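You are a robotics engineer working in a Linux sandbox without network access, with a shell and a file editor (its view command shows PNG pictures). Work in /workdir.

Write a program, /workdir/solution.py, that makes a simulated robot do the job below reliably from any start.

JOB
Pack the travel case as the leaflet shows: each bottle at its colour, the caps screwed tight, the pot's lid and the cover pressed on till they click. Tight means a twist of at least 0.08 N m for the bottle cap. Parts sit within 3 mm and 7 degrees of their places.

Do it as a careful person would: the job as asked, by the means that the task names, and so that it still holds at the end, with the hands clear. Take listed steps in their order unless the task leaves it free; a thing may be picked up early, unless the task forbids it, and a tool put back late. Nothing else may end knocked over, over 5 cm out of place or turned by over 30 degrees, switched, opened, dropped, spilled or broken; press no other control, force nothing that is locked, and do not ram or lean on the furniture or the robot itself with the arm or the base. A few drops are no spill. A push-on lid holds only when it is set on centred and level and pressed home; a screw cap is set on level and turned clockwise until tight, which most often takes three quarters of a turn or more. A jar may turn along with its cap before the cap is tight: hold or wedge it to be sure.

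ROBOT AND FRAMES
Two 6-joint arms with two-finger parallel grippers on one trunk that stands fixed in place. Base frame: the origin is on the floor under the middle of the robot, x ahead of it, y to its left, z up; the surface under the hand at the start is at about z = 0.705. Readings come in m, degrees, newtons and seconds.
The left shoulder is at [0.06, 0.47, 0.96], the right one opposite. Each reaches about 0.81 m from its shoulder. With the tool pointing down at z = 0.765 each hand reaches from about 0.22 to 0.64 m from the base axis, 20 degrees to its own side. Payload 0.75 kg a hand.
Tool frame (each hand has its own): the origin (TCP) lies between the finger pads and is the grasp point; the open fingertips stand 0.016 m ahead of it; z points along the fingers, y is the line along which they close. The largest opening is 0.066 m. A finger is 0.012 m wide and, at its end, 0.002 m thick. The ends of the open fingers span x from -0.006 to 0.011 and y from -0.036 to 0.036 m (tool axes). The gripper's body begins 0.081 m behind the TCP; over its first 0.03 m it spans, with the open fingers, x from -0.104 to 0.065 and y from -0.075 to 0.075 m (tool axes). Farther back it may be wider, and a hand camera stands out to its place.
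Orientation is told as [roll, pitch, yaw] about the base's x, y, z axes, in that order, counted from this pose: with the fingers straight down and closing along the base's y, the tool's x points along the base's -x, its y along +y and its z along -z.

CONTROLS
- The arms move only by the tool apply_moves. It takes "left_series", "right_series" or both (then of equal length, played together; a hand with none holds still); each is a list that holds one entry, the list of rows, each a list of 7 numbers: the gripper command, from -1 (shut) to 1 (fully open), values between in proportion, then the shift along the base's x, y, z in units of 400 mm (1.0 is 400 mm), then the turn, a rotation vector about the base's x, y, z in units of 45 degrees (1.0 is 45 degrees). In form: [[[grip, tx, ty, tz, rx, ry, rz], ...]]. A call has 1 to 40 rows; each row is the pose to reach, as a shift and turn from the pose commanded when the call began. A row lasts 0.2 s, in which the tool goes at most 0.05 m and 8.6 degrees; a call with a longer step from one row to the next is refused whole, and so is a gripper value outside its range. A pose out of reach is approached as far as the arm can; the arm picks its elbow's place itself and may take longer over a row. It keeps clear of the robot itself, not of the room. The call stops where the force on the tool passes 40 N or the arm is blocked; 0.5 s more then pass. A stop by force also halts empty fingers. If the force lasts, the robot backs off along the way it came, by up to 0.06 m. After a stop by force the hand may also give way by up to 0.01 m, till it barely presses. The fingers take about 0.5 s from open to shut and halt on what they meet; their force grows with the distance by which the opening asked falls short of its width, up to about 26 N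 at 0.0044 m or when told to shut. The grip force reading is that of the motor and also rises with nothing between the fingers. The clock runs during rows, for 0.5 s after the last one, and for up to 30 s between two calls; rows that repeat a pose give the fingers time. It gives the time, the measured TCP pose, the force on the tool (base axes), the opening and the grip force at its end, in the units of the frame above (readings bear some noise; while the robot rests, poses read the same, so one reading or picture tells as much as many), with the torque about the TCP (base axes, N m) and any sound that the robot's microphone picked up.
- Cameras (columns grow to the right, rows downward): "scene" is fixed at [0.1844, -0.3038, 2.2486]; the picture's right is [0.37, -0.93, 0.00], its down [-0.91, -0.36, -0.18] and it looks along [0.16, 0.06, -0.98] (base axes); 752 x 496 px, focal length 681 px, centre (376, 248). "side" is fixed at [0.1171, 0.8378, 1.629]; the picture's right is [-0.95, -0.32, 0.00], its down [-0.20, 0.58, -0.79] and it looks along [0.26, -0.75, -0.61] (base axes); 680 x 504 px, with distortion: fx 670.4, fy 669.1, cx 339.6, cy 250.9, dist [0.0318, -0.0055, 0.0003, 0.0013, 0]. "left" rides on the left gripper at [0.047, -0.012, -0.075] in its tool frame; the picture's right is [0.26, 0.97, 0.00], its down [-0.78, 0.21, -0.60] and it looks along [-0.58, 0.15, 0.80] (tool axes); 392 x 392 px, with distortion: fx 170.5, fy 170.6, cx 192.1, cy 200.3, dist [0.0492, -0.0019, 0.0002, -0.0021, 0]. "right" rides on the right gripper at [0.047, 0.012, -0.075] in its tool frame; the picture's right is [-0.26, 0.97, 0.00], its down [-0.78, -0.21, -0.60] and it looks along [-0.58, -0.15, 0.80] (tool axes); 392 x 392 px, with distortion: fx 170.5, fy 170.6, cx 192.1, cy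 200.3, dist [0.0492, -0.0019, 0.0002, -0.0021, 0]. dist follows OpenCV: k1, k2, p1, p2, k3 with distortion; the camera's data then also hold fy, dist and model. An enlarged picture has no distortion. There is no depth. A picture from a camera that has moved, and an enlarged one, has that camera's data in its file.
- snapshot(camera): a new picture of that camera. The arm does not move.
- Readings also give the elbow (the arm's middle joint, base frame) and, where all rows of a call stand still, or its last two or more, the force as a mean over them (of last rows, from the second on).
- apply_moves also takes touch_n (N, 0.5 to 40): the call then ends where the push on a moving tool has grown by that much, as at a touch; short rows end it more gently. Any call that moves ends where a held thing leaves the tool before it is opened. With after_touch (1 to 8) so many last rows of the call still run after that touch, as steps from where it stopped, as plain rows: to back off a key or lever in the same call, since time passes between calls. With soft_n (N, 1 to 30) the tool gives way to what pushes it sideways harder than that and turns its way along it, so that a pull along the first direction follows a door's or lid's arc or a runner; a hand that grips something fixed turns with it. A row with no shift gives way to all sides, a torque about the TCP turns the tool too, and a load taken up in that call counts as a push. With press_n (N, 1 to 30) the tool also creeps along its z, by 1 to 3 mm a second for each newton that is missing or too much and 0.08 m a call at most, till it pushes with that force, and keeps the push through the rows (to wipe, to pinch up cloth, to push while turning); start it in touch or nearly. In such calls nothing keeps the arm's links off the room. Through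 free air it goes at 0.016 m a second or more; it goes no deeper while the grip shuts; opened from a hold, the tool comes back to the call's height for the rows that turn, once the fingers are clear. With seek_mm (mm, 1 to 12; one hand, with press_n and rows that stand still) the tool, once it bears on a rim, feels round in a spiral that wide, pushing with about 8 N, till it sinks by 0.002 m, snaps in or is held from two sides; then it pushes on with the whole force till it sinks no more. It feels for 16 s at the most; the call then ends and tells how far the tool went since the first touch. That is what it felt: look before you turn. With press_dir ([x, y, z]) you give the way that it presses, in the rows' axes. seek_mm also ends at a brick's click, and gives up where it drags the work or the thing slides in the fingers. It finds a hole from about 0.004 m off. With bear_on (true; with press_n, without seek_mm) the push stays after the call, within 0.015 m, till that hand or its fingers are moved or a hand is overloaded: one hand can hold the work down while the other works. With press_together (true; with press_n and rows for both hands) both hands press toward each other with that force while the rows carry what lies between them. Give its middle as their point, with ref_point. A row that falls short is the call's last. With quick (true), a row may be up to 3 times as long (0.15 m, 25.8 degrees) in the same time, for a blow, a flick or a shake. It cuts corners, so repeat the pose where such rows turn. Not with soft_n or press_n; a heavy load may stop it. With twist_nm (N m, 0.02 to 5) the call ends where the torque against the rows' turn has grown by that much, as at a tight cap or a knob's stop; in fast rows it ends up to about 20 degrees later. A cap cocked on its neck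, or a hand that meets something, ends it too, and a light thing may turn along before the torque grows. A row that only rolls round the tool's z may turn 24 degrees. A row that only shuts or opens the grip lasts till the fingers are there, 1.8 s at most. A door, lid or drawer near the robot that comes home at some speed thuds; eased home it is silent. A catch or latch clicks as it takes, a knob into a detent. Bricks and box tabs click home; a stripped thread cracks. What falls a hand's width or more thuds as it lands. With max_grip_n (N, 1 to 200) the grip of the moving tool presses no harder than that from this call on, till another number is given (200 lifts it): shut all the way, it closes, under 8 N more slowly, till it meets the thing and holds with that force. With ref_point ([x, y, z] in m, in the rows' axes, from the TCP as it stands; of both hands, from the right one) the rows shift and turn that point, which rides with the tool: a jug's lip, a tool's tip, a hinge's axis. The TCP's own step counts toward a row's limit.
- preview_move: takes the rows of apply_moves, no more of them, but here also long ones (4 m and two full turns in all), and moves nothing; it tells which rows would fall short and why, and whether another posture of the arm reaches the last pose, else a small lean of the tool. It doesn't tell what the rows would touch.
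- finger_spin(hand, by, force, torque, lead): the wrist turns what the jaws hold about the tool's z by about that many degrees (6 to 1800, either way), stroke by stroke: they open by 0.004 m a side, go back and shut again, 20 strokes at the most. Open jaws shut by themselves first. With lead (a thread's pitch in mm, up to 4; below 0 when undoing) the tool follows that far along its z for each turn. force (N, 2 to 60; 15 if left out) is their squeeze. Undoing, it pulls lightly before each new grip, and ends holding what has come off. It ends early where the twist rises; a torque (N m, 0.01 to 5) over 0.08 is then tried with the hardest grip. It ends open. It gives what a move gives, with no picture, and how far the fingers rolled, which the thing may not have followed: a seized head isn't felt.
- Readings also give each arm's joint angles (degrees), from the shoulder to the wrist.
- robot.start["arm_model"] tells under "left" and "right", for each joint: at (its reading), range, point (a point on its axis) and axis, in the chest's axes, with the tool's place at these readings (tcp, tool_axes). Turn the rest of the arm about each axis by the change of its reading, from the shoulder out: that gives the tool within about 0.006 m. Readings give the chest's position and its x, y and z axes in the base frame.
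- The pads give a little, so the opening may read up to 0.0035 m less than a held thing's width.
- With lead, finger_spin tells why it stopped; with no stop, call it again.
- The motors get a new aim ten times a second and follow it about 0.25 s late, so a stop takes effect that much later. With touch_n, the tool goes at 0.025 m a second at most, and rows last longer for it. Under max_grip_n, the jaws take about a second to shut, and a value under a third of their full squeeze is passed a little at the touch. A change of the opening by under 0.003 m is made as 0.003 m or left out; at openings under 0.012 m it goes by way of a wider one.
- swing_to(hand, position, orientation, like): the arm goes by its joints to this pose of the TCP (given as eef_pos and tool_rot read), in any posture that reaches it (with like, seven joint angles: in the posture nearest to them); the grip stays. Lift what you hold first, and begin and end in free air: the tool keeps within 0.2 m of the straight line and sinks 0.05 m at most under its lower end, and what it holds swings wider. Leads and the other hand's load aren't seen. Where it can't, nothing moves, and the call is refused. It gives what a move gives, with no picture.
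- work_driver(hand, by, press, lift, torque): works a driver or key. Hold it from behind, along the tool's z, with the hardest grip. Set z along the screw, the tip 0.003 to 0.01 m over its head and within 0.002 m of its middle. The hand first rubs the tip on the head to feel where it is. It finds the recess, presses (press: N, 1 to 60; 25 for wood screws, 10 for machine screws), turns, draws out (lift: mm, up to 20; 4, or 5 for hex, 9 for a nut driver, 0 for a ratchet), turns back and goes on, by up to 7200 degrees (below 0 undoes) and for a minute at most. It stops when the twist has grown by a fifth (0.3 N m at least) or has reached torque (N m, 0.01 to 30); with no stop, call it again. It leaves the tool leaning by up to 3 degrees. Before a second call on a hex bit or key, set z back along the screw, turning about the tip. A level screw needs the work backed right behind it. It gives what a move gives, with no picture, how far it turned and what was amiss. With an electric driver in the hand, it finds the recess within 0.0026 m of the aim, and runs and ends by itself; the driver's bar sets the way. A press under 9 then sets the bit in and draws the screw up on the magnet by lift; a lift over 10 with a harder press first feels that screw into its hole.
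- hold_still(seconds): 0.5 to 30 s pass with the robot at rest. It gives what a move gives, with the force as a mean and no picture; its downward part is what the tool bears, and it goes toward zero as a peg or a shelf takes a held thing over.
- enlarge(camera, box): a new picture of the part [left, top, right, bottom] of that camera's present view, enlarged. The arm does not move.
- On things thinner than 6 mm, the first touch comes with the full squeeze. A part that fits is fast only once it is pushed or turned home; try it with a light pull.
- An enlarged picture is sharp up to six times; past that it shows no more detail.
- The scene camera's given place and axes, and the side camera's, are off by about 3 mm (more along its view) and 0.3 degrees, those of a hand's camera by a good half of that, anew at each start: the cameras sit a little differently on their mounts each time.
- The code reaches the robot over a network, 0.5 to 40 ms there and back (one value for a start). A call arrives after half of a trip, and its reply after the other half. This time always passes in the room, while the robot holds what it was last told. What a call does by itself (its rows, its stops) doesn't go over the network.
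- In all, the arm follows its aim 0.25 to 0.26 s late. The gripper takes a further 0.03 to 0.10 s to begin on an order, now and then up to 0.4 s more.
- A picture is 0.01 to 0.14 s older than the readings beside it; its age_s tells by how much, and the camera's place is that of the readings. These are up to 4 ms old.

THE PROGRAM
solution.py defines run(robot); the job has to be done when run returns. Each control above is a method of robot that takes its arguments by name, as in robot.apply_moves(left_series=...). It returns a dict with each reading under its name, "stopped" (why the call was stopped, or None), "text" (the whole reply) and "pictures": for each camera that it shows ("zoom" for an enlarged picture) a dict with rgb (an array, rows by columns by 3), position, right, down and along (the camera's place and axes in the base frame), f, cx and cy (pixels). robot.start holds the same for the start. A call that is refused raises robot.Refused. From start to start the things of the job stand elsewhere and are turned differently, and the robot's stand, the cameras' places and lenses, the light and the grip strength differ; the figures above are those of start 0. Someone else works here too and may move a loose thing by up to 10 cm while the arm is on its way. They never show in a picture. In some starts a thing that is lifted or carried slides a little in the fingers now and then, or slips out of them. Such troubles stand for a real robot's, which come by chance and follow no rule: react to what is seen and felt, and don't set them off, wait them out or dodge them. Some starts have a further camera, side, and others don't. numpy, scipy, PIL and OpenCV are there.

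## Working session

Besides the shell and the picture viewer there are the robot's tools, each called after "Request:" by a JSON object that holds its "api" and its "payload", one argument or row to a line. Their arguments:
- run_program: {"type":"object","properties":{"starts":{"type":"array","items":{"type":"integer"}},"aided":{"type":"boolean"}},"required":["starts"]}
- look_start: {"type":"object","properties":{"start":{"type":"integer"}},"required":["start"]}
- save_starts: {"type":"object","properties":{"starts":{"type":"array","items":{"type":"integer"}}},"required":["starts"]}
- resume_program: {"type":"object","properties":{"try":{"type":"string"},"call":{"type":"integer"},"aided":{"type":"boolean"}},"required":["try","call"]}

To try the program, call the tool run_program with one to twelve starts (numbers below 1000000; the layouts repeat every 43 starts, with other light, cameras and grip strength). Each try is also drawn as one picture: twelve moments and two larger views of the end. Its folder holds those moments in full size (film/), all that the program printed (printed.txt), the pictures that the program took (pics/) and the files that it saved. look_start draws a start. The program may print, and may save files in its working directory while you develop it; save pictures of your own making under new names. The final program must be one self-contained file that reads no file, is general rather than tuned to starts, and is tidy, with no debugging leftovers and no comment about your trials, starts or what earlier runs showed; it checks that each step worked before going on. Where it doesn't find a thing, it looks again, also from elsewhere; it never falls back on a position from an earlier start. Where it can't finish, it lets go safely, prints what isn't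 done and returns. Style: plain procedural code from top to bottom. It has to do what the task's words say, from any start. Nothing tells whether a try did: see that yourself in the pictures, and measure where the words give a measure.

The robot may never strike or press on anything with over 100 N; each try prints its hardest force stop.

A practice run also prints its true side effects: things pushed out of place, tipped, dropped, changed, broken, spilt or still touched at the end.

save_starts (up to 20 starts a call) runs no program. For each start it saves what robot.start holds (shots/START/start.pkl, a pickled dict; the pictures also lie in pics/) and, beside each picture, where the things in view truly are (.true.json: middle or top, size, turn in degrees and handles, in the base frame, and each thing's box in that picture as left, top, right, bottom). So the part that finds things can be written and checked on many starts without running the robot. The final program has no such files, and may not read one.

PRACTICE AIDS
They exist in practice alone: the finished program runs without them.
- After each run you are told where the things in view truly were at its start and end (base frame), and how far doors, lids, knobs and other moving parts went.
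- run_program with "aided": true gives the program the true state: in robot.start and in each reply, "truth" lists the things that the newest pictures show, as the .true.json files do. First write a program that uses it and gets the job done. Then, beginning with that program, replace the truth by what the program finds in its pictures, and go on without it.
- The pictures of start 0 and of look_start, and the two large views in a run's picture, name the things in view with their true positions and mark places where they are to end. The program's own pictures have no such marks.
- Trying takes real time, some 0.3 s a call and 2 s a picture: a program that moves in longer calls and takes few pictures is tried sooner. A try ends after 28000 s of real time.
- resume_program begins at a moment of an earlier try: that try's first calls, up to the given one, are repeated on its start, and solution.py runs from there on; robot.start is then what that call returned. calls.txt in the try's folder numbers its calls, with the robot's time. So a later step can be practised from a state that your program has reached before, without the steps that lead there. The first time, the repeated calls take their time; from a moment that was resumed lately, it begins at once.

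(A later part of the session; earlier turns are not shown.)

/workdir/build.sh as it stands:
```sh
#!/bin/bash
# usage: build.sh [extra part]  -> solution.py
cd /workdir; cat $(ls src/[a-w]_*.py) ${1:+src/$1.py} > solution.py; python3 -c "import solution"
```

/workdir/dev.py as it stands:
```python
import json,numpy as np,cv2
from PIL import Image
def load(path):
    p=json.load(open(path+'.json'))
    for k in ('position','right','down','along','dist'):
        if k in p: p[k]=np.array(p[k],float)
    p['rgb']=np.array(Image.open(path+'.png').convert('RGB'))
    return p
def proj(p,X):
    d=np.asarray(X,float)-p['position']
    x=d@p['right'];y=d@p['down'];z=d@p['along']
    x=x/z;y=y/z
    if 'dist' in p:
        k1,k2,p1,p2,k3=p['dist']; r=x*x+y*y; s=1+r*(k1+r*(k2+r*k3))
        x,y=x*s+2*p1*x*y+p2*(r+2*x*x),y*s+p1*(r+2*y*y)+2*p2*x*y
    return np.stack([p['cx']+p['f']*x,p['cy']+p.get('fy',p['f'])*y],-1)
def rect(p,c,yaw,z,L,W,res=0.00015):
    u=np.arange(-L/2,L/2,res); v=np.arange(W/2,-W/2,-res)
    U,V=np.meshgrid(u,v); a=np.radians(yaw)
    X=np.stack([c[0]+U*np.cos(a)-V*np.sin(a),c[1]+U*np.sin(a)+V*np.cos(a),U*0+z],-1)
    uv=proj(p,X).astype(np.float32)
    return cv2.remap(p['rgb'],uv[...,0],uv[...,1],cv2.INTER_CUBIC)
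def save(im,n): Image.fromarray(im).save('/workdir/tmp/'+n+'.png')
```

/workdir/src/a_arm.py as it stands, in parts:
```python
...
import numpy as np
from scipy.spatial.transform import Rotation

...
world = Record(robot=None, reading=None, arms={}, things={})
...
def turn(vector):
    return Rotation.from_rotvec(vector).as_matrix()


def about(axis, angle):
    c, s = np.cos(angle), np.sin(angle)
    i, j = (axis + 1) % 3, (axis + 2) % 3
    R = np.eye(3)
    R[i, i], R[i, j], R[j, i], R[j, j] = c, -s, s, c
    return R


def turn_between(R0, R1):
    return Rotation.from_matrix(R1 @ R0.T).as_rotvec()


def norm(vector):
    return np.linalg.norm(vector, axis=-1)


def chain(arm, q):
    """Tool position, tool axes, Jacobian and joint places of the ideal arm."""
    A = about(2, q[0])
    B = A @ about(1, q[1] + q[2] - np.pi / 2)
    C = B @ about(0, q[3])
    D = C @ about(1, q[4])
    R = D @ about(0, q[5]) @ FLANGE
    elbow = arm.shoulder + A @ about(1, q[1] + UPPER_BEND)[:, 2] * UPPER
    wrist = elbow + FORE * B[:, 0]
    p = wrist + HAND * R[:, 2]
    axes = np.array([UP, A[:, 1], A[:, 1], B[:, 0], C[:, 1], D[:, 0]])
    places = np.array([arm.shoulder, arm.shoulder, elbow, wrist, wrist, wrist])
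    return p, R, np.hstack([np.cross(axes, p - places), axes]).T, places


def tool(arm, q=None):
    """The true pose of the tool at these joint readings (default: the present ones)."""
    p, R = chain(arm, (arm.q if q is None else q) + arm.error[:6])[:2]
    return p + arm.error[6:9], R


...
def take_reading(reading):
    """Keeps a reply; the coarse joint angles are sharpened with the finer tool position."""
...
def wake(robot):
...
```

View /workdir/tmp/a.png

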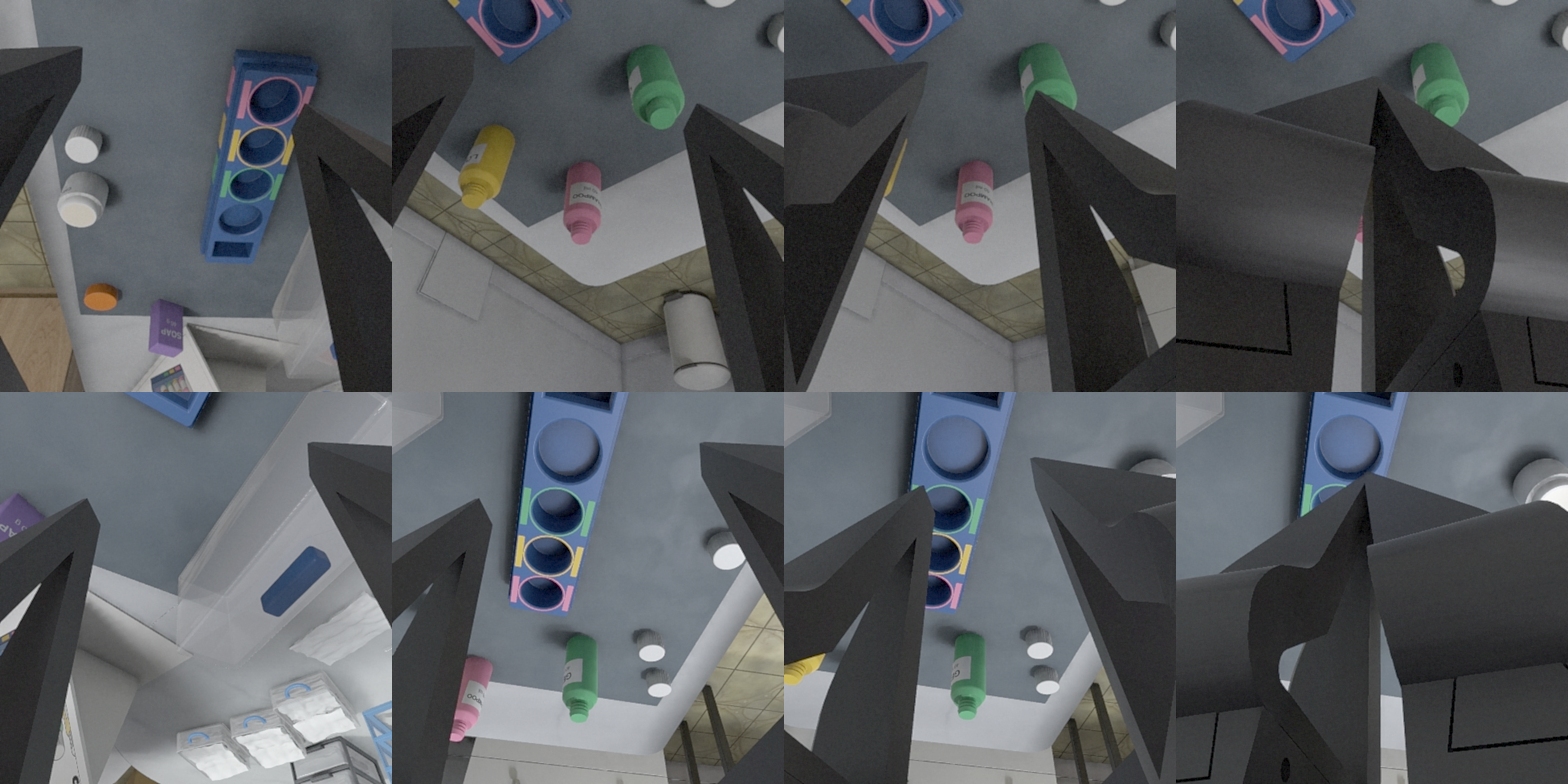

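```bash
cd /workdir && python3 - <<'E'
import pickle,numpy as np,cv2
def cmp(nat,z):
    K=np.array([[nat['f'],0,nat['cx']],[0,nat.get('fy',nat['f']),nat['cy']],[0,0,1]]); K2=np.array([[z['f'],0,z['cx']],[0,z['f'],z['cy']],[0,0,1]])
    m=cv2.initUndistortRectifyMap(K,np.array(nat.get('dist',np.zeros(5))),None,K2,z['rgb'].shape[1::-1],cv2.CV_32FC1)
    a=cv2.remap(nat['rgb'],*m,cv2.INTER_CUBIC)[...,1].astype(np.float32); b=cv2.GaussianBlur(z['rgb'][...,1].astype(np.float32),(0,0),z['f']/nat['f']*0.5)
    W=np.eye(2,3,dtype=np.float32); _,W=cv2.findTransformECC(b,a,W,cv2.MOTION_AFFINE)
    c=np.array([*np.array(b.shape[::-1])/2,1]); print('k=%.2f'%(z['f']/nat['f']),(W@c-c[:2]).round(2),W[0,0].round(4),W[1,1].round(4),'dist' in nat)
for s in (5,3):
  log,data=pickle.load(open(f'runs/008_start{s}/data.pkl','rb'))
  for i,d in enumerate(data):
    if 'zoom' in d[0] and 'zoom' not in data[i-1][0]: cmp(data[i-1][1],d[1])
for s in (0,6,14):
  D=pickle.load(open(f'runs/006_start{s}/data.pkl','rb'))
  for k in (1,2): cmp(D[0][1],D[k][1])
E
```

```text
k=1.99 [-0.34 -0.36] 1.0007 0.9992 True
k=1.99 [-0.33 -0.34] 1.0 0.9989 True
k=1.99 [-0.43 -0.34] 1.0005 1.0004 True
k=1.99 [-0.44 -0.38] 1.0009 0.9998 True
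k=1.99 [-0.36 -0.31] 1.0014 0.9991 True
k=1.99 [-0.38 -0.45] 1.0005 0.9992 True
k=1.99 [-0.42 -0.5 ] 1.0007 0.9982 True
k=1.99 [-0.44 -0.43] 1.0004 0.9997 True
k=3.42 [-1.21 -1.16] 0.9988 1.0013 False
k=3.42 [-1.35 -1.19] 0.9997 0.9984 False
k=3.42 [-0.98 -0.91] 0.999 1.0003 False
k=3.42 [-0.83 -1.3 ] 0.9994 0.9976 False
k=3.42 [-0.83 -1.56] 0.9993 1.0039 False
k=3.42 [-0.94 -1.25] 0.9992 0.998 False
```

```bash
cd /workdir && sed -i 's/^from scipy.spatial.transform import Rotation/from scipy.spatial import ConvexHull\nfrom scipy.spatial.transform import Rotation/' src/a_arm.py && cat > src/b_shapes.py <<'E'

# ---------------------------------------------------------------- shapes
# A thing is a pose (origin: middle of its foot) and a few convex pieces.

TABLE_Z, BOARD_Z, CASE_TOP = 0.705, 0.711, 0.030


def ring(radius, z, count=32):
    angle = np.arange(count) * 2 * np.pi / count
    return np.c_[radius * np.cos(angle), radius * np.sin(angle), np.full(count, z)]


def plate(x0, x1, y0, y1, z):
    return np.array([[x0, y0, z], [x1, y0, z], [x1, y1, z], [x0, y1, z]])


def piece(*sections):
    corners = np.vstack(sections)
    return Record(corners=corners, planes=np.unique(ConvexHull(corners).equations.round(7), axis=0))


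def block(half_x, half_y, z0, z1):
    return piece(*(plate(-half_x, half_x, -half_y, half_y, z) for z in (z0, z1)))


def drum(*profile):
    return piece(*(ring(radius, z) for radius, z in profile))


SHAPES = {
    "board": [block(0.26, 0.16, -0.006, 0)],
    "case": [block(0.104, 0.028, 0, 0.020), block(0.1002, 0.0243, 0.020, CASE_TOP)],
    "bottle": [drum((0.016, 0), (0.016, 0.060), (0.011, 0.066)), drum((0.008, 0.066), (0.008, 0.078))],
    "cap": [drum((0.0125, 0), (0.0125, 0.018))],
    "pot": [drum((0.019, 0), (0.019, 0.028)), drum((0.0155, 0.028), (0.0155, 0.0355))],
    "lid": [drum((0.019, 0), (0.019, 0.013))],
    "soap": [block(0.011, 0.018, 0, 0.056)],
    "cover": [block(0.104, 0.028, 0, 0.084), block(0.025, 0.007, 0.084, 0.096)],
}
PLACES = {"pink": -0.079, "yellow": -0.041, "green": -0.003, "orange": 0.039, "purple": 0.080}

# The finger on the +y side with its inner face at y = 0: blade and mount.
FINGER = [piece(plate(-0.006, 0.006, 0, 0.002, 0.016), plate(-0.017, 0.017, 0, 0.030, -0.045)),
          piece(plate(-0.017, 0.022, 0, 0.035, -0.040), plate(-0.02, 0.032, 0, 0.04, -0.055),
                plate(-0.02, 0.032, 0, 0.04, -0.081))]


def new_thing(kind, colour, p, R):
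    return Record(kind=kind, colour=colour, p=np.array(p, float), R=R, pieces=SHAPES[kind])


def moved(thing, p, R):
    return Record(**{**vars(thing), "p": p, "R": R})


def fingers(p, R, width):
    """The two fingers of a tool at this pose, as things."""
    return [Record(kind="finger", colour="dark", p=p + side * R[:, 1] * width / 2, R=R * [1, side, 1], pieces=FINGER)
            for side in (1, -1)]


def placed(thing, points):
    return points @ thing.R.T + thing.p


def distance(thing, points):
    """How far the points lie outside the thing (below zero: inside)."""
    local = (points - thing.p) @ thing.R
    return np.min([(local @ part.planes[:, :3].T + part.planes[:, 3]).max(-1) for part in thing.pieces], axis=0)


def hides(thing, eye, points, margin):
    """Which points the thing, grown by the margin, hides from the eye."""
    start, rays = (eye - thing.p) @ thing.R, (points - eye) @ thing.R
    hidden = np.zeros(len(points), bool)
    for part in thing.pieces:
        rate = rays @ part.planes[:, :3].T
        crossing = (margin - part.planes[:, 3] - part.planes[:, :3] @ start) / (rate + 1e-12)
        enter = np.where(rate < 0, crossing, 0).max(1)
        hidden |= (enter < np.where(rate >= 0, crossing, 9).min(1)) & (enter < 1)
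    return hidden

E
cat > src/c_vision.py <<'E'

# ---------------------------------------------------------------- seeing

# Hue angle, its tolerance and the least saturation, in the plane of log(R/G) and log(B/G).
HUES = {"blue": (125, 30, 0.30), "pink": (20, 26, 0.25), "purple": (66, 23, 0.22),
        "yellow": (-82, 17, 0.55), "orange": (-50, 18, 0.5), "green": (-148, 31, 0.35)}


def view_from(picture, arm=None):
    """A picture without distortion and its camera; a hand's camera is put where the calibration has it."""
    image, f = picture["rgb"].astype(np.float32), picture["f"]
    centre = np.array([picture["cx"], picture["cy"]]) - 0.5
    if "dist" in picture:
        lens = np.array([[f, 0, centre[0]], [0, picture["fy"], centre[1]], [0, 0, 1]])
        plain = np.array([[f, 0, centre[0]], [0, f, centre[1]], [0, 0, 1]])
        maps = cv2.initUndistortRectifyMap(lens, np.array(picture["dist"]), None, plain, image.shape[1::-1], cv2.CV_32FC1)
        image = np.clip(cv2.remap(image, *maps, cv2.INTER_CUBIC, borderMode=cv2.BORDER_REPLICATE), 0, 255)
    axes = Rotation.from_matrix(np.array([picture[k] for k in ("right", "down", "along")]).T).as_matrix()
    view = Record(image=image, f=f, centre=centre, p=np.array(picture["position"], float), R=axes, arm=arm, fingers=[])
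    if arm:
        p, R = chain(arm, arm.q)[:2]
        view.q, view.width, view.mount = arm.q, arm.width, ((view.p - p) @ R, R.T @ view.R)
        mount_camera(view)
    return view


def mount_camera(view):
    p, R = tool(view.arm, view.q)
    view.p, view.R = p + R @ (view.mount[0] + view.arm.error[9:]), R @ view.mount[1]
    view.fingers = fingers(p, R, view.width)


def project(view, points):
    local = (points - view.p) @ view.R
    return view.centre + view.f * local[..., :2] / np.maximum(local[..., 2:], 1e-3)


def sample(image, pixels):
    flat = pixels.astype(np.float32).reshape(-1, pixels.shape[-2], 2)
    found = cv2.remap(image, flat[..., 0], flat[..., 1], cv2.INTER_LINEAR)
    return found.reshape(pixels.shape[:-1] + image.shape[2:])


def in_sight(view, points, blockers, margin=0.002):
    pixels, size = project(view, points), np.array(view.image.shape[1::-1])
    seen = ((points - view.p) @ view.R[:, 2] > 0.02) & (pixels > 3).all(1) & (pixels < size - 4).all(1)
    for thing in blockers:
        if seen.any():
            seen[seen] = ~hides(thing, view.p, points[seen], margin)
    return seen


def ramp(value, low, high):
    return np.clip((value - low) / (high - low), 0, 1)


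def likeness(rgb, colour):
    """How well pixels fit a colour, from 0 to 1."""
    logs = np.log(rgb + 4)
    red, blue = logs[..., 0] - logs[..., 1], logs[..., 2] - logs[..., 1]
    strength = np.hypot(red, blue)
    if colour not in HUES:
        return ramp(strength, 0.42, 0.3)
    hue, tolerance, least = HUES[colour]
    off = (np.degrees(np.arctan2(blue, red)) - hue + 180) % 360 - 180
    return np.exp(-(off / tolerance) ** 4) * ramp(strength, 0.65 * least, 1.25 * least)


def edge_likeness(inner, outer, colour):
    """How well the colours on both sides of an edge fit the outline of a thing."""
    if colour in HUES:
        return np.clip(likeness(inner, colour) - 0.8 * likeness(outer, colour), 0, 1)
    brighter = np.log((inner.sum(-1) + 12) / (outer.sum(-1) + 12))
    if colour == "white":
        return likeness(inner, colour) * np.maximum(ramp(brighter, 0.02, 0.4), 1 - likeness(outer, colour))
    if colour == "dark":
        return likeness(inner, colour) * ramp(-brighter, 0.02, 0.4)
    return np.ones(brighter.shape)


def contour(view, corners):
    """Points along the outline of the corners' hull, and the outward normals in the picture."""
    pixels = project(view, corners)
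    order = cv2.convexHull(pixels.astype(np.float32), returnPoints=False)[:, 0]
    order = np.r_[order, order[0]]
    steps = np.diff(pixels[order], axis=0)
    run = np.r_[0, np.cumsum(norm(steps))]
    along = np.linspace(0, run[-1], int(np.clip(run[-1] / 4, 24, 240)), endpoint=False)
    i = np.searchsorted(run, along, "right") - 1
    share = ((along - run[i]) / norm(steps)[i])[:, None]
    return corners[order[i]] * (1 - share) + corners[order[i + 1]] * share, steps[i, ::-1] * [1, -1] / norm(steps)[i, None]


def outlines(thing):
    """The hulls whose outlines show in a picture, each with its colour."""
    hulls = [(part.corners, thing.colour) for part in thing.pieces]
    if thing.kind == "case":
        hulls = [(np.vstack([corners for corners, _ in hulls]), "blue")]
        for colour in ("pink", "yellow", "green"):
            for y in (-0.0214, 0.0214):
                x = PLACES[colour]
                hulls.append((plate(x - 0.014, x + 0.014, y - 0.00225, y + 0.00225, CASE_TOP), colour))
    elif thing.kind == "cap":
        hulls.append((ring(0.0125, 0.018), "white"))
    elif thing.kind == "cover":
        hulls[1] = (hulls[1][0], "blue")
    elif thing.kind == "finger":
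        hulls = hulls[:1]
    return [(placed(thing, corners), colour) for corners, colour in hulls]


def find_edges(view, points, normals, colour, reach):
    """For each outline point, how many pixels outward the best edge lies (nan where there is none)."""
    steps = np.arange(-reach - 3, reach + 3.01, 0.5)
    across = project(view, points)[:, None] + steps[:, None] * normals[:, None]
    rgb = sum(sample(view.image, across + k * normals[:, None, ::-1] * [1, -1]) for k in (-1, 0, 1)) / 3
    count = len(steps) - 12
    inner, outer = (sum(rgb[:, k:k + count] for k in ks) / 4 for ks in (range(4), range(9, 13)))
    contrast = norm(rgb[:, 8:-4] - rgb[:, 4:-8]) / (norm(inner + outer) / 2 + 20)
    score = contrast / (contrast + 0.1) * edge_likeness(inner, outer, colour) * np.exp(-0.5 * (steps[6:-6] / reach) ** 2)
    before, here, after = contrast[:, :-2], contrast[:, 1:-1], contrast[:, 2:]
    score = score[:, 1:-1] * ((here >= before) & (here >= after) & (here > 0.04))
    best = np.arange(len(points)), score.argmax(1)
    fine = 0.25 * (before - after)[best] / ((before - 2 * here + after)[best] - 1e-9)
    return np.where(score[best] > 0.08, steps[7:-7][best[1]] + fine, np.nan)


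def measure(view, thing, blockers, reach):
    """The visible outline points, their pixel offsets and how these change as a point moves."""
    found = [np.zeros((0, 7))]
    for corners, colour in outlines(thing):
        points, normals = contour(view, corners)
        seen = in_sight(view, points, blockers)
        if thing.kind == "finger":
            seen &= (points - thing.p) @ thing.R[:, 2] > -0.025
        if seen.any():
            points, normals = points[seen], normals[seen]
            local = (points - view.p) @ view.R
            slope = np.c_[normals, -(normals * local[:, :2]).sum(1) / local[:, 2]] * view.f / local[:, 2:]
            found.append(np.c_[points, slope @ view.R.T, find_edges(view, points, normals, colour, reach)])
    found = np.vstack(found)
    return found[:, :3], found[:, 3:6], found[:, 6]


def shifted(thing, twist, pivot):
    R = turn(twist[3:])
    return moved(thing, pivot + twist[:3] + R @ (thing.p - pivot), R @ thing.R)


def align(views, things, pivot, spread, reaches, others=()):
    """The shift and turn about the pivot that lays the things' outlines on the edges in the views.

    Also gives its information matrix, and how many outline points fit of how many in sight.
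    """
    twist, prior = np.zeros(6), np.linalg.inv(spread)
    for reach in reaches:
        trial = [shifted(thing, twist, pivot) for thing in things]
        rows, offsets = [], []
        for view in views:
            for thing in trial:
                blockers = [t for t in [*trial, *others, *view.fingers]
                            if t is not thing and t.kind not in ("board", "case") and thing.kind != "finger"]
                points, slope, offset = measure(view, thing, blockers, reach)
                rows.append(np.c_[slope, np.cross(points - pivot - twist[:3], slope)])
                offsets.append(offset)
        rows, offsets = np.vstack(rows), np.hstack(offsets)
        in_view, rows, offsets = len(offsets), rows[~np.isnan(offsets)], offsets[~np.isnan(offsets)]
        step = np.zeros(6)
        for scale in np.array([4, 2, 1, 1, 1]) * max(reach / 3, 0.8):
            weight = 1 / (1 + ((offsets - rows @ step) / scale) ** 2) ** 2 / max(1, len(offsets) / 100)
            information = rows.T @ (rows * weight[:, None]) + prior
            step = np.linalg.solve(information, rows.T @ (weight * offsets) - prior @ twist)
        twist = twist + step
    return Record(twist=twist, information=information, fitting=(abs(offsets - rows @ step) < 1.2).sum(), in_view=in_view)


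def spread_of(shift, spin, axes=np.eye(3)):
    """A covariance from standard deviations (m, degrees) along the given axes."""
    frame = np.kron(np.eye(2), axes)
    return frame @ np.diag(np.r_[np.broadcast_to(shift, 3), np.radians(np.broadcast_to(spin, 3))] ** 2) @ frame.T

E
./build.sh; cat > dv.py <<'E'
"""development helpers"""
import pickle,json,glob,numpy as np,cv2,time,sys
import solution as S
from solution import *
from dev import save
np.set_printoptions(precision=2,suppress=True,linewidth=190)
class Fake:
    def __init__(s,start): s.start=start
def start(n): return pickle.load(open(f'/workdir/shots/{n}/start.pkl','rb'))
def truth(n):
    T={}
    for f in sorted(glob.glob(f'/workdir/shots/{n}/pics/000_*.true.json')):
        for t in json.load(open(f))['things']: T[t['name'],tuple(t['centre'])]=t
    return list(T.values())
KINDS={'travel case':('case','blue',.015),'pink travel bottle':('bottle','pink',.039),'yellow travel bottle':('bottle','yellow',.039),'green travel bottle':('bottle','green',.039),
 'travel cream pot':('pot','white',.018),'guest soap':('soap','purple',.028),'bottle cap':('cap','white',.009),'pot lid':('lid','orange',.0065),'clear case cover':('cover','clear',.048),'travel kit board':('board','dark',-.003)}
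def true_things(T,upright_only=False):
    out=[]
    for t in T:
        if t['name'] not in KINDS: continue
        k,c,h=KINDS[t['name']]; R=about(2,np.radians(t['yaw']))
        if t['tilt']>60:
            if upright_only: continue
            R=R@about(0,np.pi/2)
        out.append(new_thing(k,c,np.array(t['centre'])-R[:,2]*h,R))
    return out
def draw(view,things,k=2,gamma=0.6,edges=0,others=()):
    im=cv2.resize((255*(view.image/255)**gamma).astype(np.uint8),None,fx=k,fy=k,interpolation=cv2.INTER_CUBIC)
    for t in things:
        for corners,col in outlines(t):
            P,N=contour(view,corners); ok=in_sight(view,P,[] if t.kind=='finger' else [b for b in [*things,*others,*view.fingers] if b is not t and b.kind not in('board','case')])
            if not ok.any(): continue
            P,N=P[ok],N[ok]; uv=project(view,P); off=find_edges(view,P,N,col,edges) if edges else np.zeros(len(P))
            for u,o in zip(uv,off): cv2.circle(im,tuple(((u+.5)*k-.5).round().astype(int)),1 if k>1 else 0,(0,255,0) if abs(o)<1.2 else (255,0,0),-1)
    return im
def tile(ims,n):
    ims=list(ims); ims+=[ims[0]*0]*(-len(ims)%n)
    return np.vstack([np.hstack(ims[i:i+n]) for i in range(0,len(ims),n)])
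E
cat > an11.py <<'E'
from dv import *
from scipy.optimize import least_squares
# finger model: alternate between per-start mount and shared shape
groups=[]
for s in (5,3,9,12):
    wake(Fake(start(s))); log,data=pickle.load(open(f'runs/008_start{s}/data.pkl','rb'))
    for h,a in world.arms.items():
        V=[]
        for d in data:
            if d[0]==h+'zoom' and d[2][h+'_width']>0.01: take_reading(d[2]); V.append(view_from(d[1],a))
        groups.append(V)
for s in range(30):
    st=start(s); wake(Fake(st))
    for h,a in world.arms.items(): groups.append([view_from(st['pictures'][h],a)])
def shape(x): S.FINGER[0]=piece(plate(-x[0],x[1],x[6],x[2],0.016),plate(-x[3],x[4],x[7],x[5],-0.045))
def local(v):
    v.p=v.mount[0].copy(); v.R=v.mount[1]; v.fingers=[]
for G in groups:
    for v in G: local(v)
x=np.array([.006,.006,.002,.017,.017,.03,0,0]); M=np.zeros((len(groups),3))
def rows(reach):
    out=[]
    for i,G in enumerate(groups):
        for v in G:
            v.p=v.mount[0]+M[i]
            for sd,f in zip((1,-1),fingers(np.zeros(3),np.eye(3),v.width)):
                P,g,o=measure(v,f,[],reach*v.f/170); ok=~np.isnan(o); P,g,o=P[ok],g[ok],o[ok]
                L=(P-f.p)@f.R; gl=g@f.R; t=(0.016-L[:,2])/0.061
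                xl=-(x[0]*(1-t)+x[3]*t); xh=x[1]*(1-t)+x[4]*t; yl=x[6]*(1-t)+x[7]*t; yh=x[2]*(1-t)+x[5]*t
                a=(L[:,0]-xl)/(xh-xl); b=(L[:,1]-yl)/(yh-yl)
                J=np.zeros((len(P),8+M.size)); J[:,:8]=np.c_[-gl[:,0]*(1-a)*(1-t),gl[:,0]*a*(1-t),gl[:,1]*b*(1-t),-gl[:,0]*(1-a)*t,gl[:,0]*a*t,gl[:,1]*b*t,gl[:,1]*(1-b)*(1-t),gl[:,1]*(1-b)*t]
                J[:,8+3*i:11+3*i]=-g; out.append((J,o))
    return np.vstack([o[0] for o in out]),np.hstack([o[1] for o in out])
x0=x.copy()
for reach in (10,8,6,5,4,3,2,1.5,1.5):
    shape(x); J,o=rows(reach); pr=1/np.r_[[.001]*3,[.01]*3,.0003,.003,np.full(M.size,.002)]**2; d=np.zeros(len(pr))
    for sc in (4,2,1,1):
        w=1/(1+((o-J@d)/(sc*max(reach/3,.6)))**2)**2; d=np.linalg.solve(J.T@(J*w[:,None])+np.diag(pr),J.T@(w*o)-pr*np.r_[x-x0,M.ravel()])
    x+=d[:8]; M+=d[8:].reshape(-1,3); print(reach,x*1000,np.median(abs(o-J@d)).round(2),M.mean(0)*1000,M.std(0)*1000)
shape(x); print(M[:8]*1000)
ims=[]
for i in (0,1):
    for v in groups[i][1:]:
        v.p=v.mount[0]+M[i]; ims.append(draw(v,fingers(np.zeros(3),np.eye(3),v.width),edges=3)[:600])
save(tile(ims,2),'a')
E
python3 an11.py
```

```text
10 [ 2.65  6.71  4.07 23.06 13.7  40.27  0.72  5.56] 1.2 [-0.23  0.03 -1.18] [1.09 1.06 3.07]
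8 [ 1.96  7.37  2.58 23.73 20.62 27.06  0.1   6.11] 0.41 [-0.32  0.12  0.08] [1.23 1.16 3.29]
6 [ 1.92  7.73  2.28 23.29 20.48 27.36  0.02  5.88] 0.28 [-0.34  0.12  0.49] [1.29 1.16 3.43]
5 [ 1.93  7.83  2.12 23.15 20.47 27.68  0.01  5.8 ] 0.26 [-0.35  0.13  0.58] [1.29 1.17 3.42]
4 [ 1.9   7.9   1.99 23.05 20.52 27.71 -0.01  5.75] 0.24 [-0.35  0.13  0.6 ] [1.3  1.17 3.32]
3 [ 1.88  7.93  1.93 23.   20.56 27.7  -0.02  5.73] 0.23 [-0.35  0.13  0.56] [1.3  1.17 3.21]
2 [ 1.86  7.94  1.92 22.97 20.59 27.68 -0.02  5.73] 0.19 [-0.36  0.13  0.49] [1.3  1.16 3.07]
1.5 [ 1.84  7.95  1.93 22.97 20.62 27.66 -0.02  5.73] 0.18 [-0.36  0.12  0.44] [1.31 1.16 2.95]
1.5 [ 1.82  7.97  1.93 22.97 20.64 27.66 -0.03  5.73] 0.18 [-0.36  0.12  0.39] [1.31 1.16 2.83]
[[-1.42  0.47 -1.43]
 [-0.78 -0.55 -1.83]
 [-1.38  1.7  -1.06]
 [-0.06 -0.56 -1.91]
 [ 0.35  1.73 -1.44]
 [-1.68  0.75 -3.02]
 [ 1.76 -1.06 -4.1 ]
 [-1.42  1.9   1.87]]
```

View /workdir/tmp/a.png

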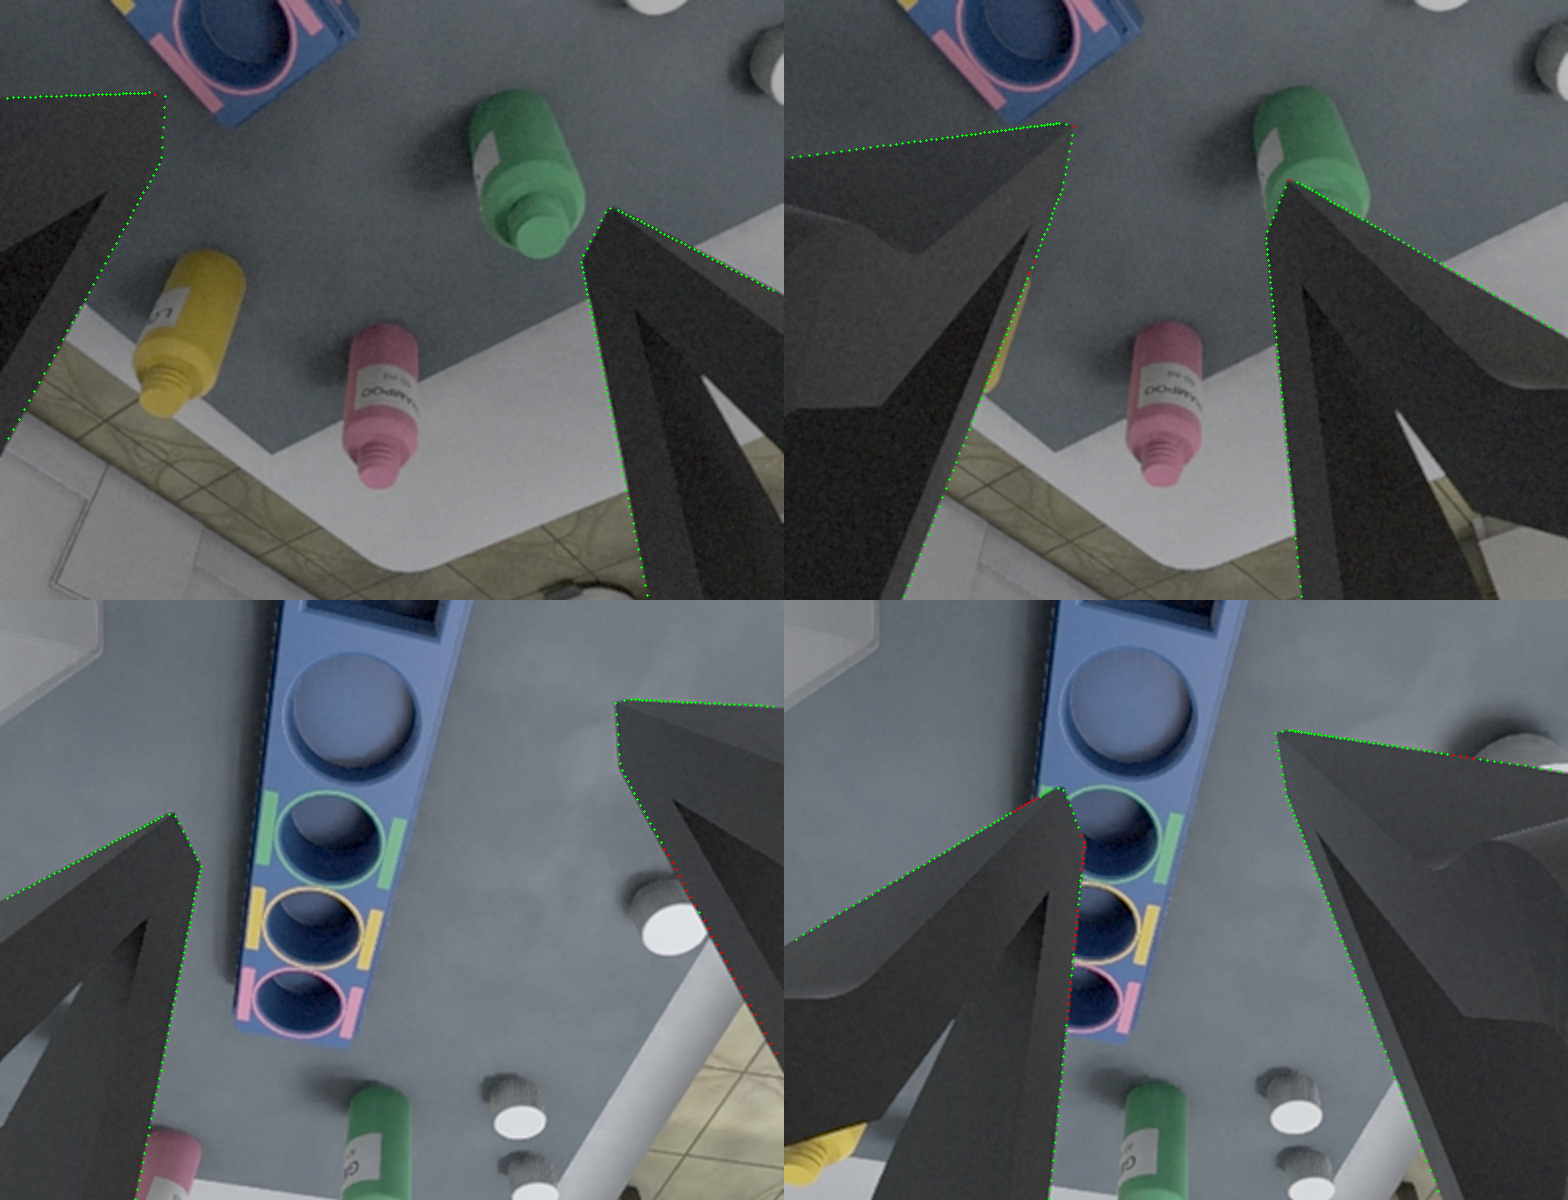

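```bash
cd /workdir && python3 - <<'E'
s=open('src/b_shapes.py').read()
s=s.replace("piece(plate(-0.006, 0.006, 0, 0.002, 0.016), plate(-0.017, 0.017, 0, 0.030, -0.045))","piece(plate(-0.0018, 0.008, 0, 0.0019, 0.016), plate(-0.023, 0.0206, 0.0057, 0.0277, -0.045))")
s=s.replace("""piece(plate(-0.017, 0.022, 0, 0.035, -0.040), plate(-0.02, 0.032, 0, 0.04, -0.055),
                plate(-0.02, 0.032, 0, 0.04, -0.081))""","""piece(plate(-0.023, 0.021, 0.005, 0.028, -0.043), plate(-0.026, 0.03, 0.002, 0.04, -0.056),
                plate(-0.026, 0.03, 0.002, 0.04, -0.081))""")
open('src/b_shapes.py','w').write(s)
E
cat > src/d_calib.py <<'E'

# ---------------------------------------------------------------- calibrating the arms
# arm.error holds six joint offsets, the shift of the arm against the map and that of its camera on the hand.

ERROR_SPREAD = np.diag(np.r_[np.radians([1, 1, 1, 2.5, 2.5, 2.5]), 0.01, 0.01, 0.001] ** 2)


def calibrate_mount(arm, views):
    """Finds where the camera sits on the hand from the outlines of the fingers."""
    shifts = []
    for view in views:
        mount_camera(view)
        p, R = tool(arm, view.q)
        fit = align([view], view.fingers, p, spread_of([0.002, 0.002, 0.003], 0.01, R), (16, 10, 6, 3, 2))
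        if fit.fitting > 0.5 * fit.in_view:
            shifts.append(fit.twist[:3] @ R)
    if shifts:
        arm.error[9:] -= np.mean(shifts, axis=0)
    return len(shifts) == len(views)


def rough_turn(view, things, pivot):
    """The turn of the map about the pivot that best matches its colours and the board's rim to the view."""
    angles = np.radians(np.arange(-7.5, 7.6, 1.5))
    turns = np.stack(np.meshgrid(angles, angles, angles), -1).reshape(-1, 3)
    matrices = turn(turns).transpose(0, 2, 1)
    score = np.zeros(len(turns))
    for thing in things:
        points, _ = contour(view, placed(thing, thing.pieces[0].corners))
        if thing.kind == "board":
            corners = placed(thing, plate(-0.26, 0.26, -0.16, 0.16, 0))
            points = np.linspace(corners, np.roll(corners, 1, 0), 20).reshape(-1, 3)
            points = points[in_sight(view, points, view.fingers, 0.008)]
            light = cv2.GaussianBlur(np.log(view.image.sum(2) + 12), (0, 0), 1.5)
            if len(points):
                inner, outer = (sample(light, project(view, (thing.p + k * (points - thing.p) - pivot) @ matrices + pivot))
                                for k in (0.96, 1.04))
                score += np.clip(2 * (outer - inner), 0, 1).sum(1)
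        elif thing.colour in HUES:
            points = (0.7 * points + 0.3 * points.mean(0))[::3]
            points = points[in_sight(view, points, view.fingers, 0.008)]
            chart = cv2.GaussianBlur(likeness(view.image, thing.colour), (0, 0), 2.5)
            if len(points):
                score += sample(chart, project(view, (points - pivot) @ matrices + pivot)).sum(1)
    return turns[score.argmax()]


def calibrate_joints(arm, view, things):
    """Improves the joint offsets by one view of the mapped things (a Kalman step)."""
    mount_camera(view)
    p, _, J, _ = chain(arm, view.q + arm.error[:6])
    p, effect = p + arm.error[6:9], -np.c_[J, np.eye(6, 3)]
    spread = effect @ arm.spread @ effect.T + spread_of(0.0007, 0.25)
    rough = np.zeros(6)
    if np.trace(spread[3:, 3:]) > np.radians(2) ** 2:
        rough[3:] = rough_turn(view, things, view.p)
        rough[:3] = np.cross(rough[3:], p - view.p)
    fit = align([view], things, p, spread, (8, 5, 3, 2), start=rough)
    if fit.fitting < max(60, 0.4 * fit.in_view):
        return False
    gain = arm.spread @ effect.T @ np.linalg.inv(spread)
    arm.error[:9] += gain @ fit.twist
    arm.spread = arm.spread - gain @ (spread - np.linalg.inv(fit.information)) @ gain.T
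    arm.fit = fit
    return True

E
python3 - <<'E'
s=open('/workdir/src/c_vision.py').read()
s=s.replace("reaches, others=()):","reaches, others=(), start=(0, 0, 0, 0, 0, 0)):").replace("twist, prior = np.zeros(6), np","twist, prior = np.array(start, float), np")
open('/workdir/src/c_vision.py','w').write(s)
E
./build.sh; cat > an12.py <<'E'
from dv import *
ims=[]
for s in (0,6,14,16):
    st=start(s); wake(Fake(st)); D=pickle.load(open(f'runs/006_start{s}/data.pkl','rb')); T=[t for t in true_things(truth(s),True) if t.kind!='cover']
    for h,a in world.arms.items():
        a.spread=ERROR_SPREAD.copy(); V=[]
        for d in D:
            if d[0]==h: take_reading(d[2]); V.append(view_from(d[1],a))
        calibrate_mount(a,V[:3]); hist=[]; out=[]; t0=time.time()
        for v in V:
            ok=calibrate_joints(a,v,T); hist.append(a.error.copy()); out.append('%.2f'%(a.fit.fitting/a.fit.in_view) if ok else 'X')
        res=[]
        for v in V:
            mount_camera(v); f=align([v],T,tool(a,v.q)[0],spread_of(.003,1),(4,3,2)); res.append(np.r_[f.twist[:3]*1000,np.degrees(f.twist[3:])])
        print(s,h,np.degrees(a.error[:6]),a.error[6:]*1000,'res',np.std(res,0),'%.1fs'%((time.time()-t0)/22)); print('   ',*out)
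        fin=a.error.copy(); P=[tool(a,v.q) for v in V]; o=[]
        for k in (0,1,2,3,5,8):
            a.error=hist[k]; Q=[tool(a,v.q) for v in V]; o.append('%d: %.1fmm %.2f'%(k+1,1000*np.sqrt(np.mean([norm(x[0]-y[0])**2 for x,y in zip(P,Q)])),np.degrees(np.mean([norm(turn_between(x[1],y[1])) for x,y in zip(P,Q)]))))
        print('   ',*o,sep=' | '); a.error=fin
        if s in(0,14): ims.append(draw(V[5],T,2,edges=3)[:500])
save(tile(ims,2),'a')
E
python3 an12.py
```

```text
0 left [-0.03 -0.09  0.56  0.02 -3.04  2.12] [-8.58 -1.21  0.08  0.8  -1.78 -3.74] res [0.58 0.63 0.42 0.13 0.13 0.09] 0.1s
    0.69 0.77 0.76 0.78 0.83 0.79 0.86 0.81 0.88 0.78 0.85 0.77 0.77 0.74 0.70 0.80 0.77 0.78 0.80 0.73 0.72 0.85
    | 1: 1.1mm 0.33 | 2: 0.8mm 0.10 | 3: 0.7mm 0.09 | 4: 0.7mm 0.09 | 6: 0.4mm 0.09 | 9: 0.4mm 0.05
0 right [-0.44 -0.05 -0.25  0.16  1.32  1.89] [ 0.83  2.4  -0.23 -1.21 -1.25 -0.28] res [0.36 0.61 0.56 0.15 0.1  0.07] 0.1s
    0.76 0.81 0.66 0.74 0.76 0.71 0.79 0.67 0.77 0.88 0.75 0.90 0.77 0.81 0.77 0.79 0.76 0.77 0.81 0.73 0.78 0.78
    | 1: 0.8mm 0.26 | 2: 0.5mm 0.13 | 3: 0.4mm 0.12 | 4: 0.5mm 0.10 | 6: 0.4mm 0.06 | 9: 0.2mm 0.04
6 left [-0.5   0.14 -0.5   1.15  1.59 -2.14] [ 4.71 -0.06 -0.14 -0.75  1.2  -1.57] res [0.37 0.72 0.48 0.14 0.13 0.06] 0.1s
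    0.86 0.80 0.80 0.78 0.73 0.89 0.71 0.81 0.84 0.78 0.75 0.85 0.79 0.86 0.84 0.79 0.80 0.79 0.84 0.84 0.77 0.74
    | 1: 1.5mm 0.50 | 2: 0.6mm 0.22 | 3: 0.4mm 0.12 | 4: 0.4mm 0.11 | 6: 0.4mm 0.10 | 9: 0.4mm 0.08
6 right [-0.74 -0.17 -0.11  2.7   0.75 -0.88] [ 1.3  -2.09 -0.29 -1.35 -0.37 -4.52] res [0.59 0.6  0.56 0.19 0.18 0.08] 0.1s
    0.70 0.75 0.76 0.73 0.70 0.86 0.69 0.79 0.77 0.78 0.70 0.75 0.55 0.75 X 0.77 0.79 0.84 0.82 0.65 0.73 0.85
    | 1: 2.2mm 0.34 | 2: 0.6mm 0.11 | 3: 0.5mm 0.05 | 4: 0.6mm 0.10 | 6: 0.5mm 0.12 | 9: 0.5mm 0.13
14 left [ 0.28 -0.25  0.25 -0.94  0.51  2.67] [ 3.37  0.59 -0.15 -1.09 -0.09 -2.35] res [0.39 0.67 0.35 0.11 0.13 0.04] 0.1s
    0.80 0.80 0.83 0.84 0.81 0.83 0.85 0.83 0.77 0.82 0.83 0.77 0.73 0.78 0.77 0.82 0.79 0.74 0.79 0.79 0.80 0.78
    | 1: 1.4mm 0.44 | 2: 1.4mm 0.17 | 3: 1.1mm 0.13 | 4: 0.8mm 0.06 | 6: 0.5mm 0.02 | 9: 0.4mm 0.02
14 right [-0.9  -0.09 -0.01  2.98 -1.19  0.63] [-4.81 -2.57 -0.29  0.34 -0.73  0.13] res [0.59 0.59 0.46 0.16 0.13 0.12] 0.1s
    0.78 0.77 0.76 0.76 0.74 0.75 0.82 0.67 0.75 0.84 0.77 0.79 0.79 0.82 0.82 0.70 0.81 0.79 0.71 0.80 X 0.68
    | 1: 1.4mm 0.22 | 2: 0.9mm 0.10 | 3: 0.6mm 0.06 | 4: 0.6mm 0.07 | 6: 0.4mm 0.07 | 9: 0.4mm 0.04
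16 left [-1.21  1.22 -1.46  2.82  2.85 -0.86] [6.94 1.97 0.6  0.19 1.74 0.8 ] res [0.94 0.74 1.07 0.26 0.34 0.21] 0.1s
    0.82 0.72 0.67 0.69 0.75 0.75 0.70 0.68 0.77 0.74 0.64 0.75 0.78 0.59 0.68 0.78 0.74 0.73 0.71 0.67 0.69 0.74
    | 1: 4.7mm 0.54 | 2: 4.0mm 0.55 | 3: 2.5mm 0.54 | 4: 1.8mm 0.45 | 6: 1.0mm 0.27 | 9: 0.9mm 0.18
16 right [ 0.31 -0.11  0.02 -0.27  1.49  0.7 ] [ 5.2  -0.87 -0.03 -2.81 -1.16  2.37] res [0.96 1.23 0.49 0.2  0.2  0.13] 0.1s
    0.64 0.77 0.77 0.75 0.73 0.80 0.76 0.75 0.74 0.69 0.68 0.75 0.68 0.74 0.64 0.78 X 0.77 0.73 0.73 0.78 0.72
    | 1: 4.6mm 1.00 | 2: 2.7mm 0.56 | 3: 1.5mm 0.32 | 4: 1.1mm 0.17 | 6: 1.1mm 0.15 | 9: 0.9mm 0.08
```

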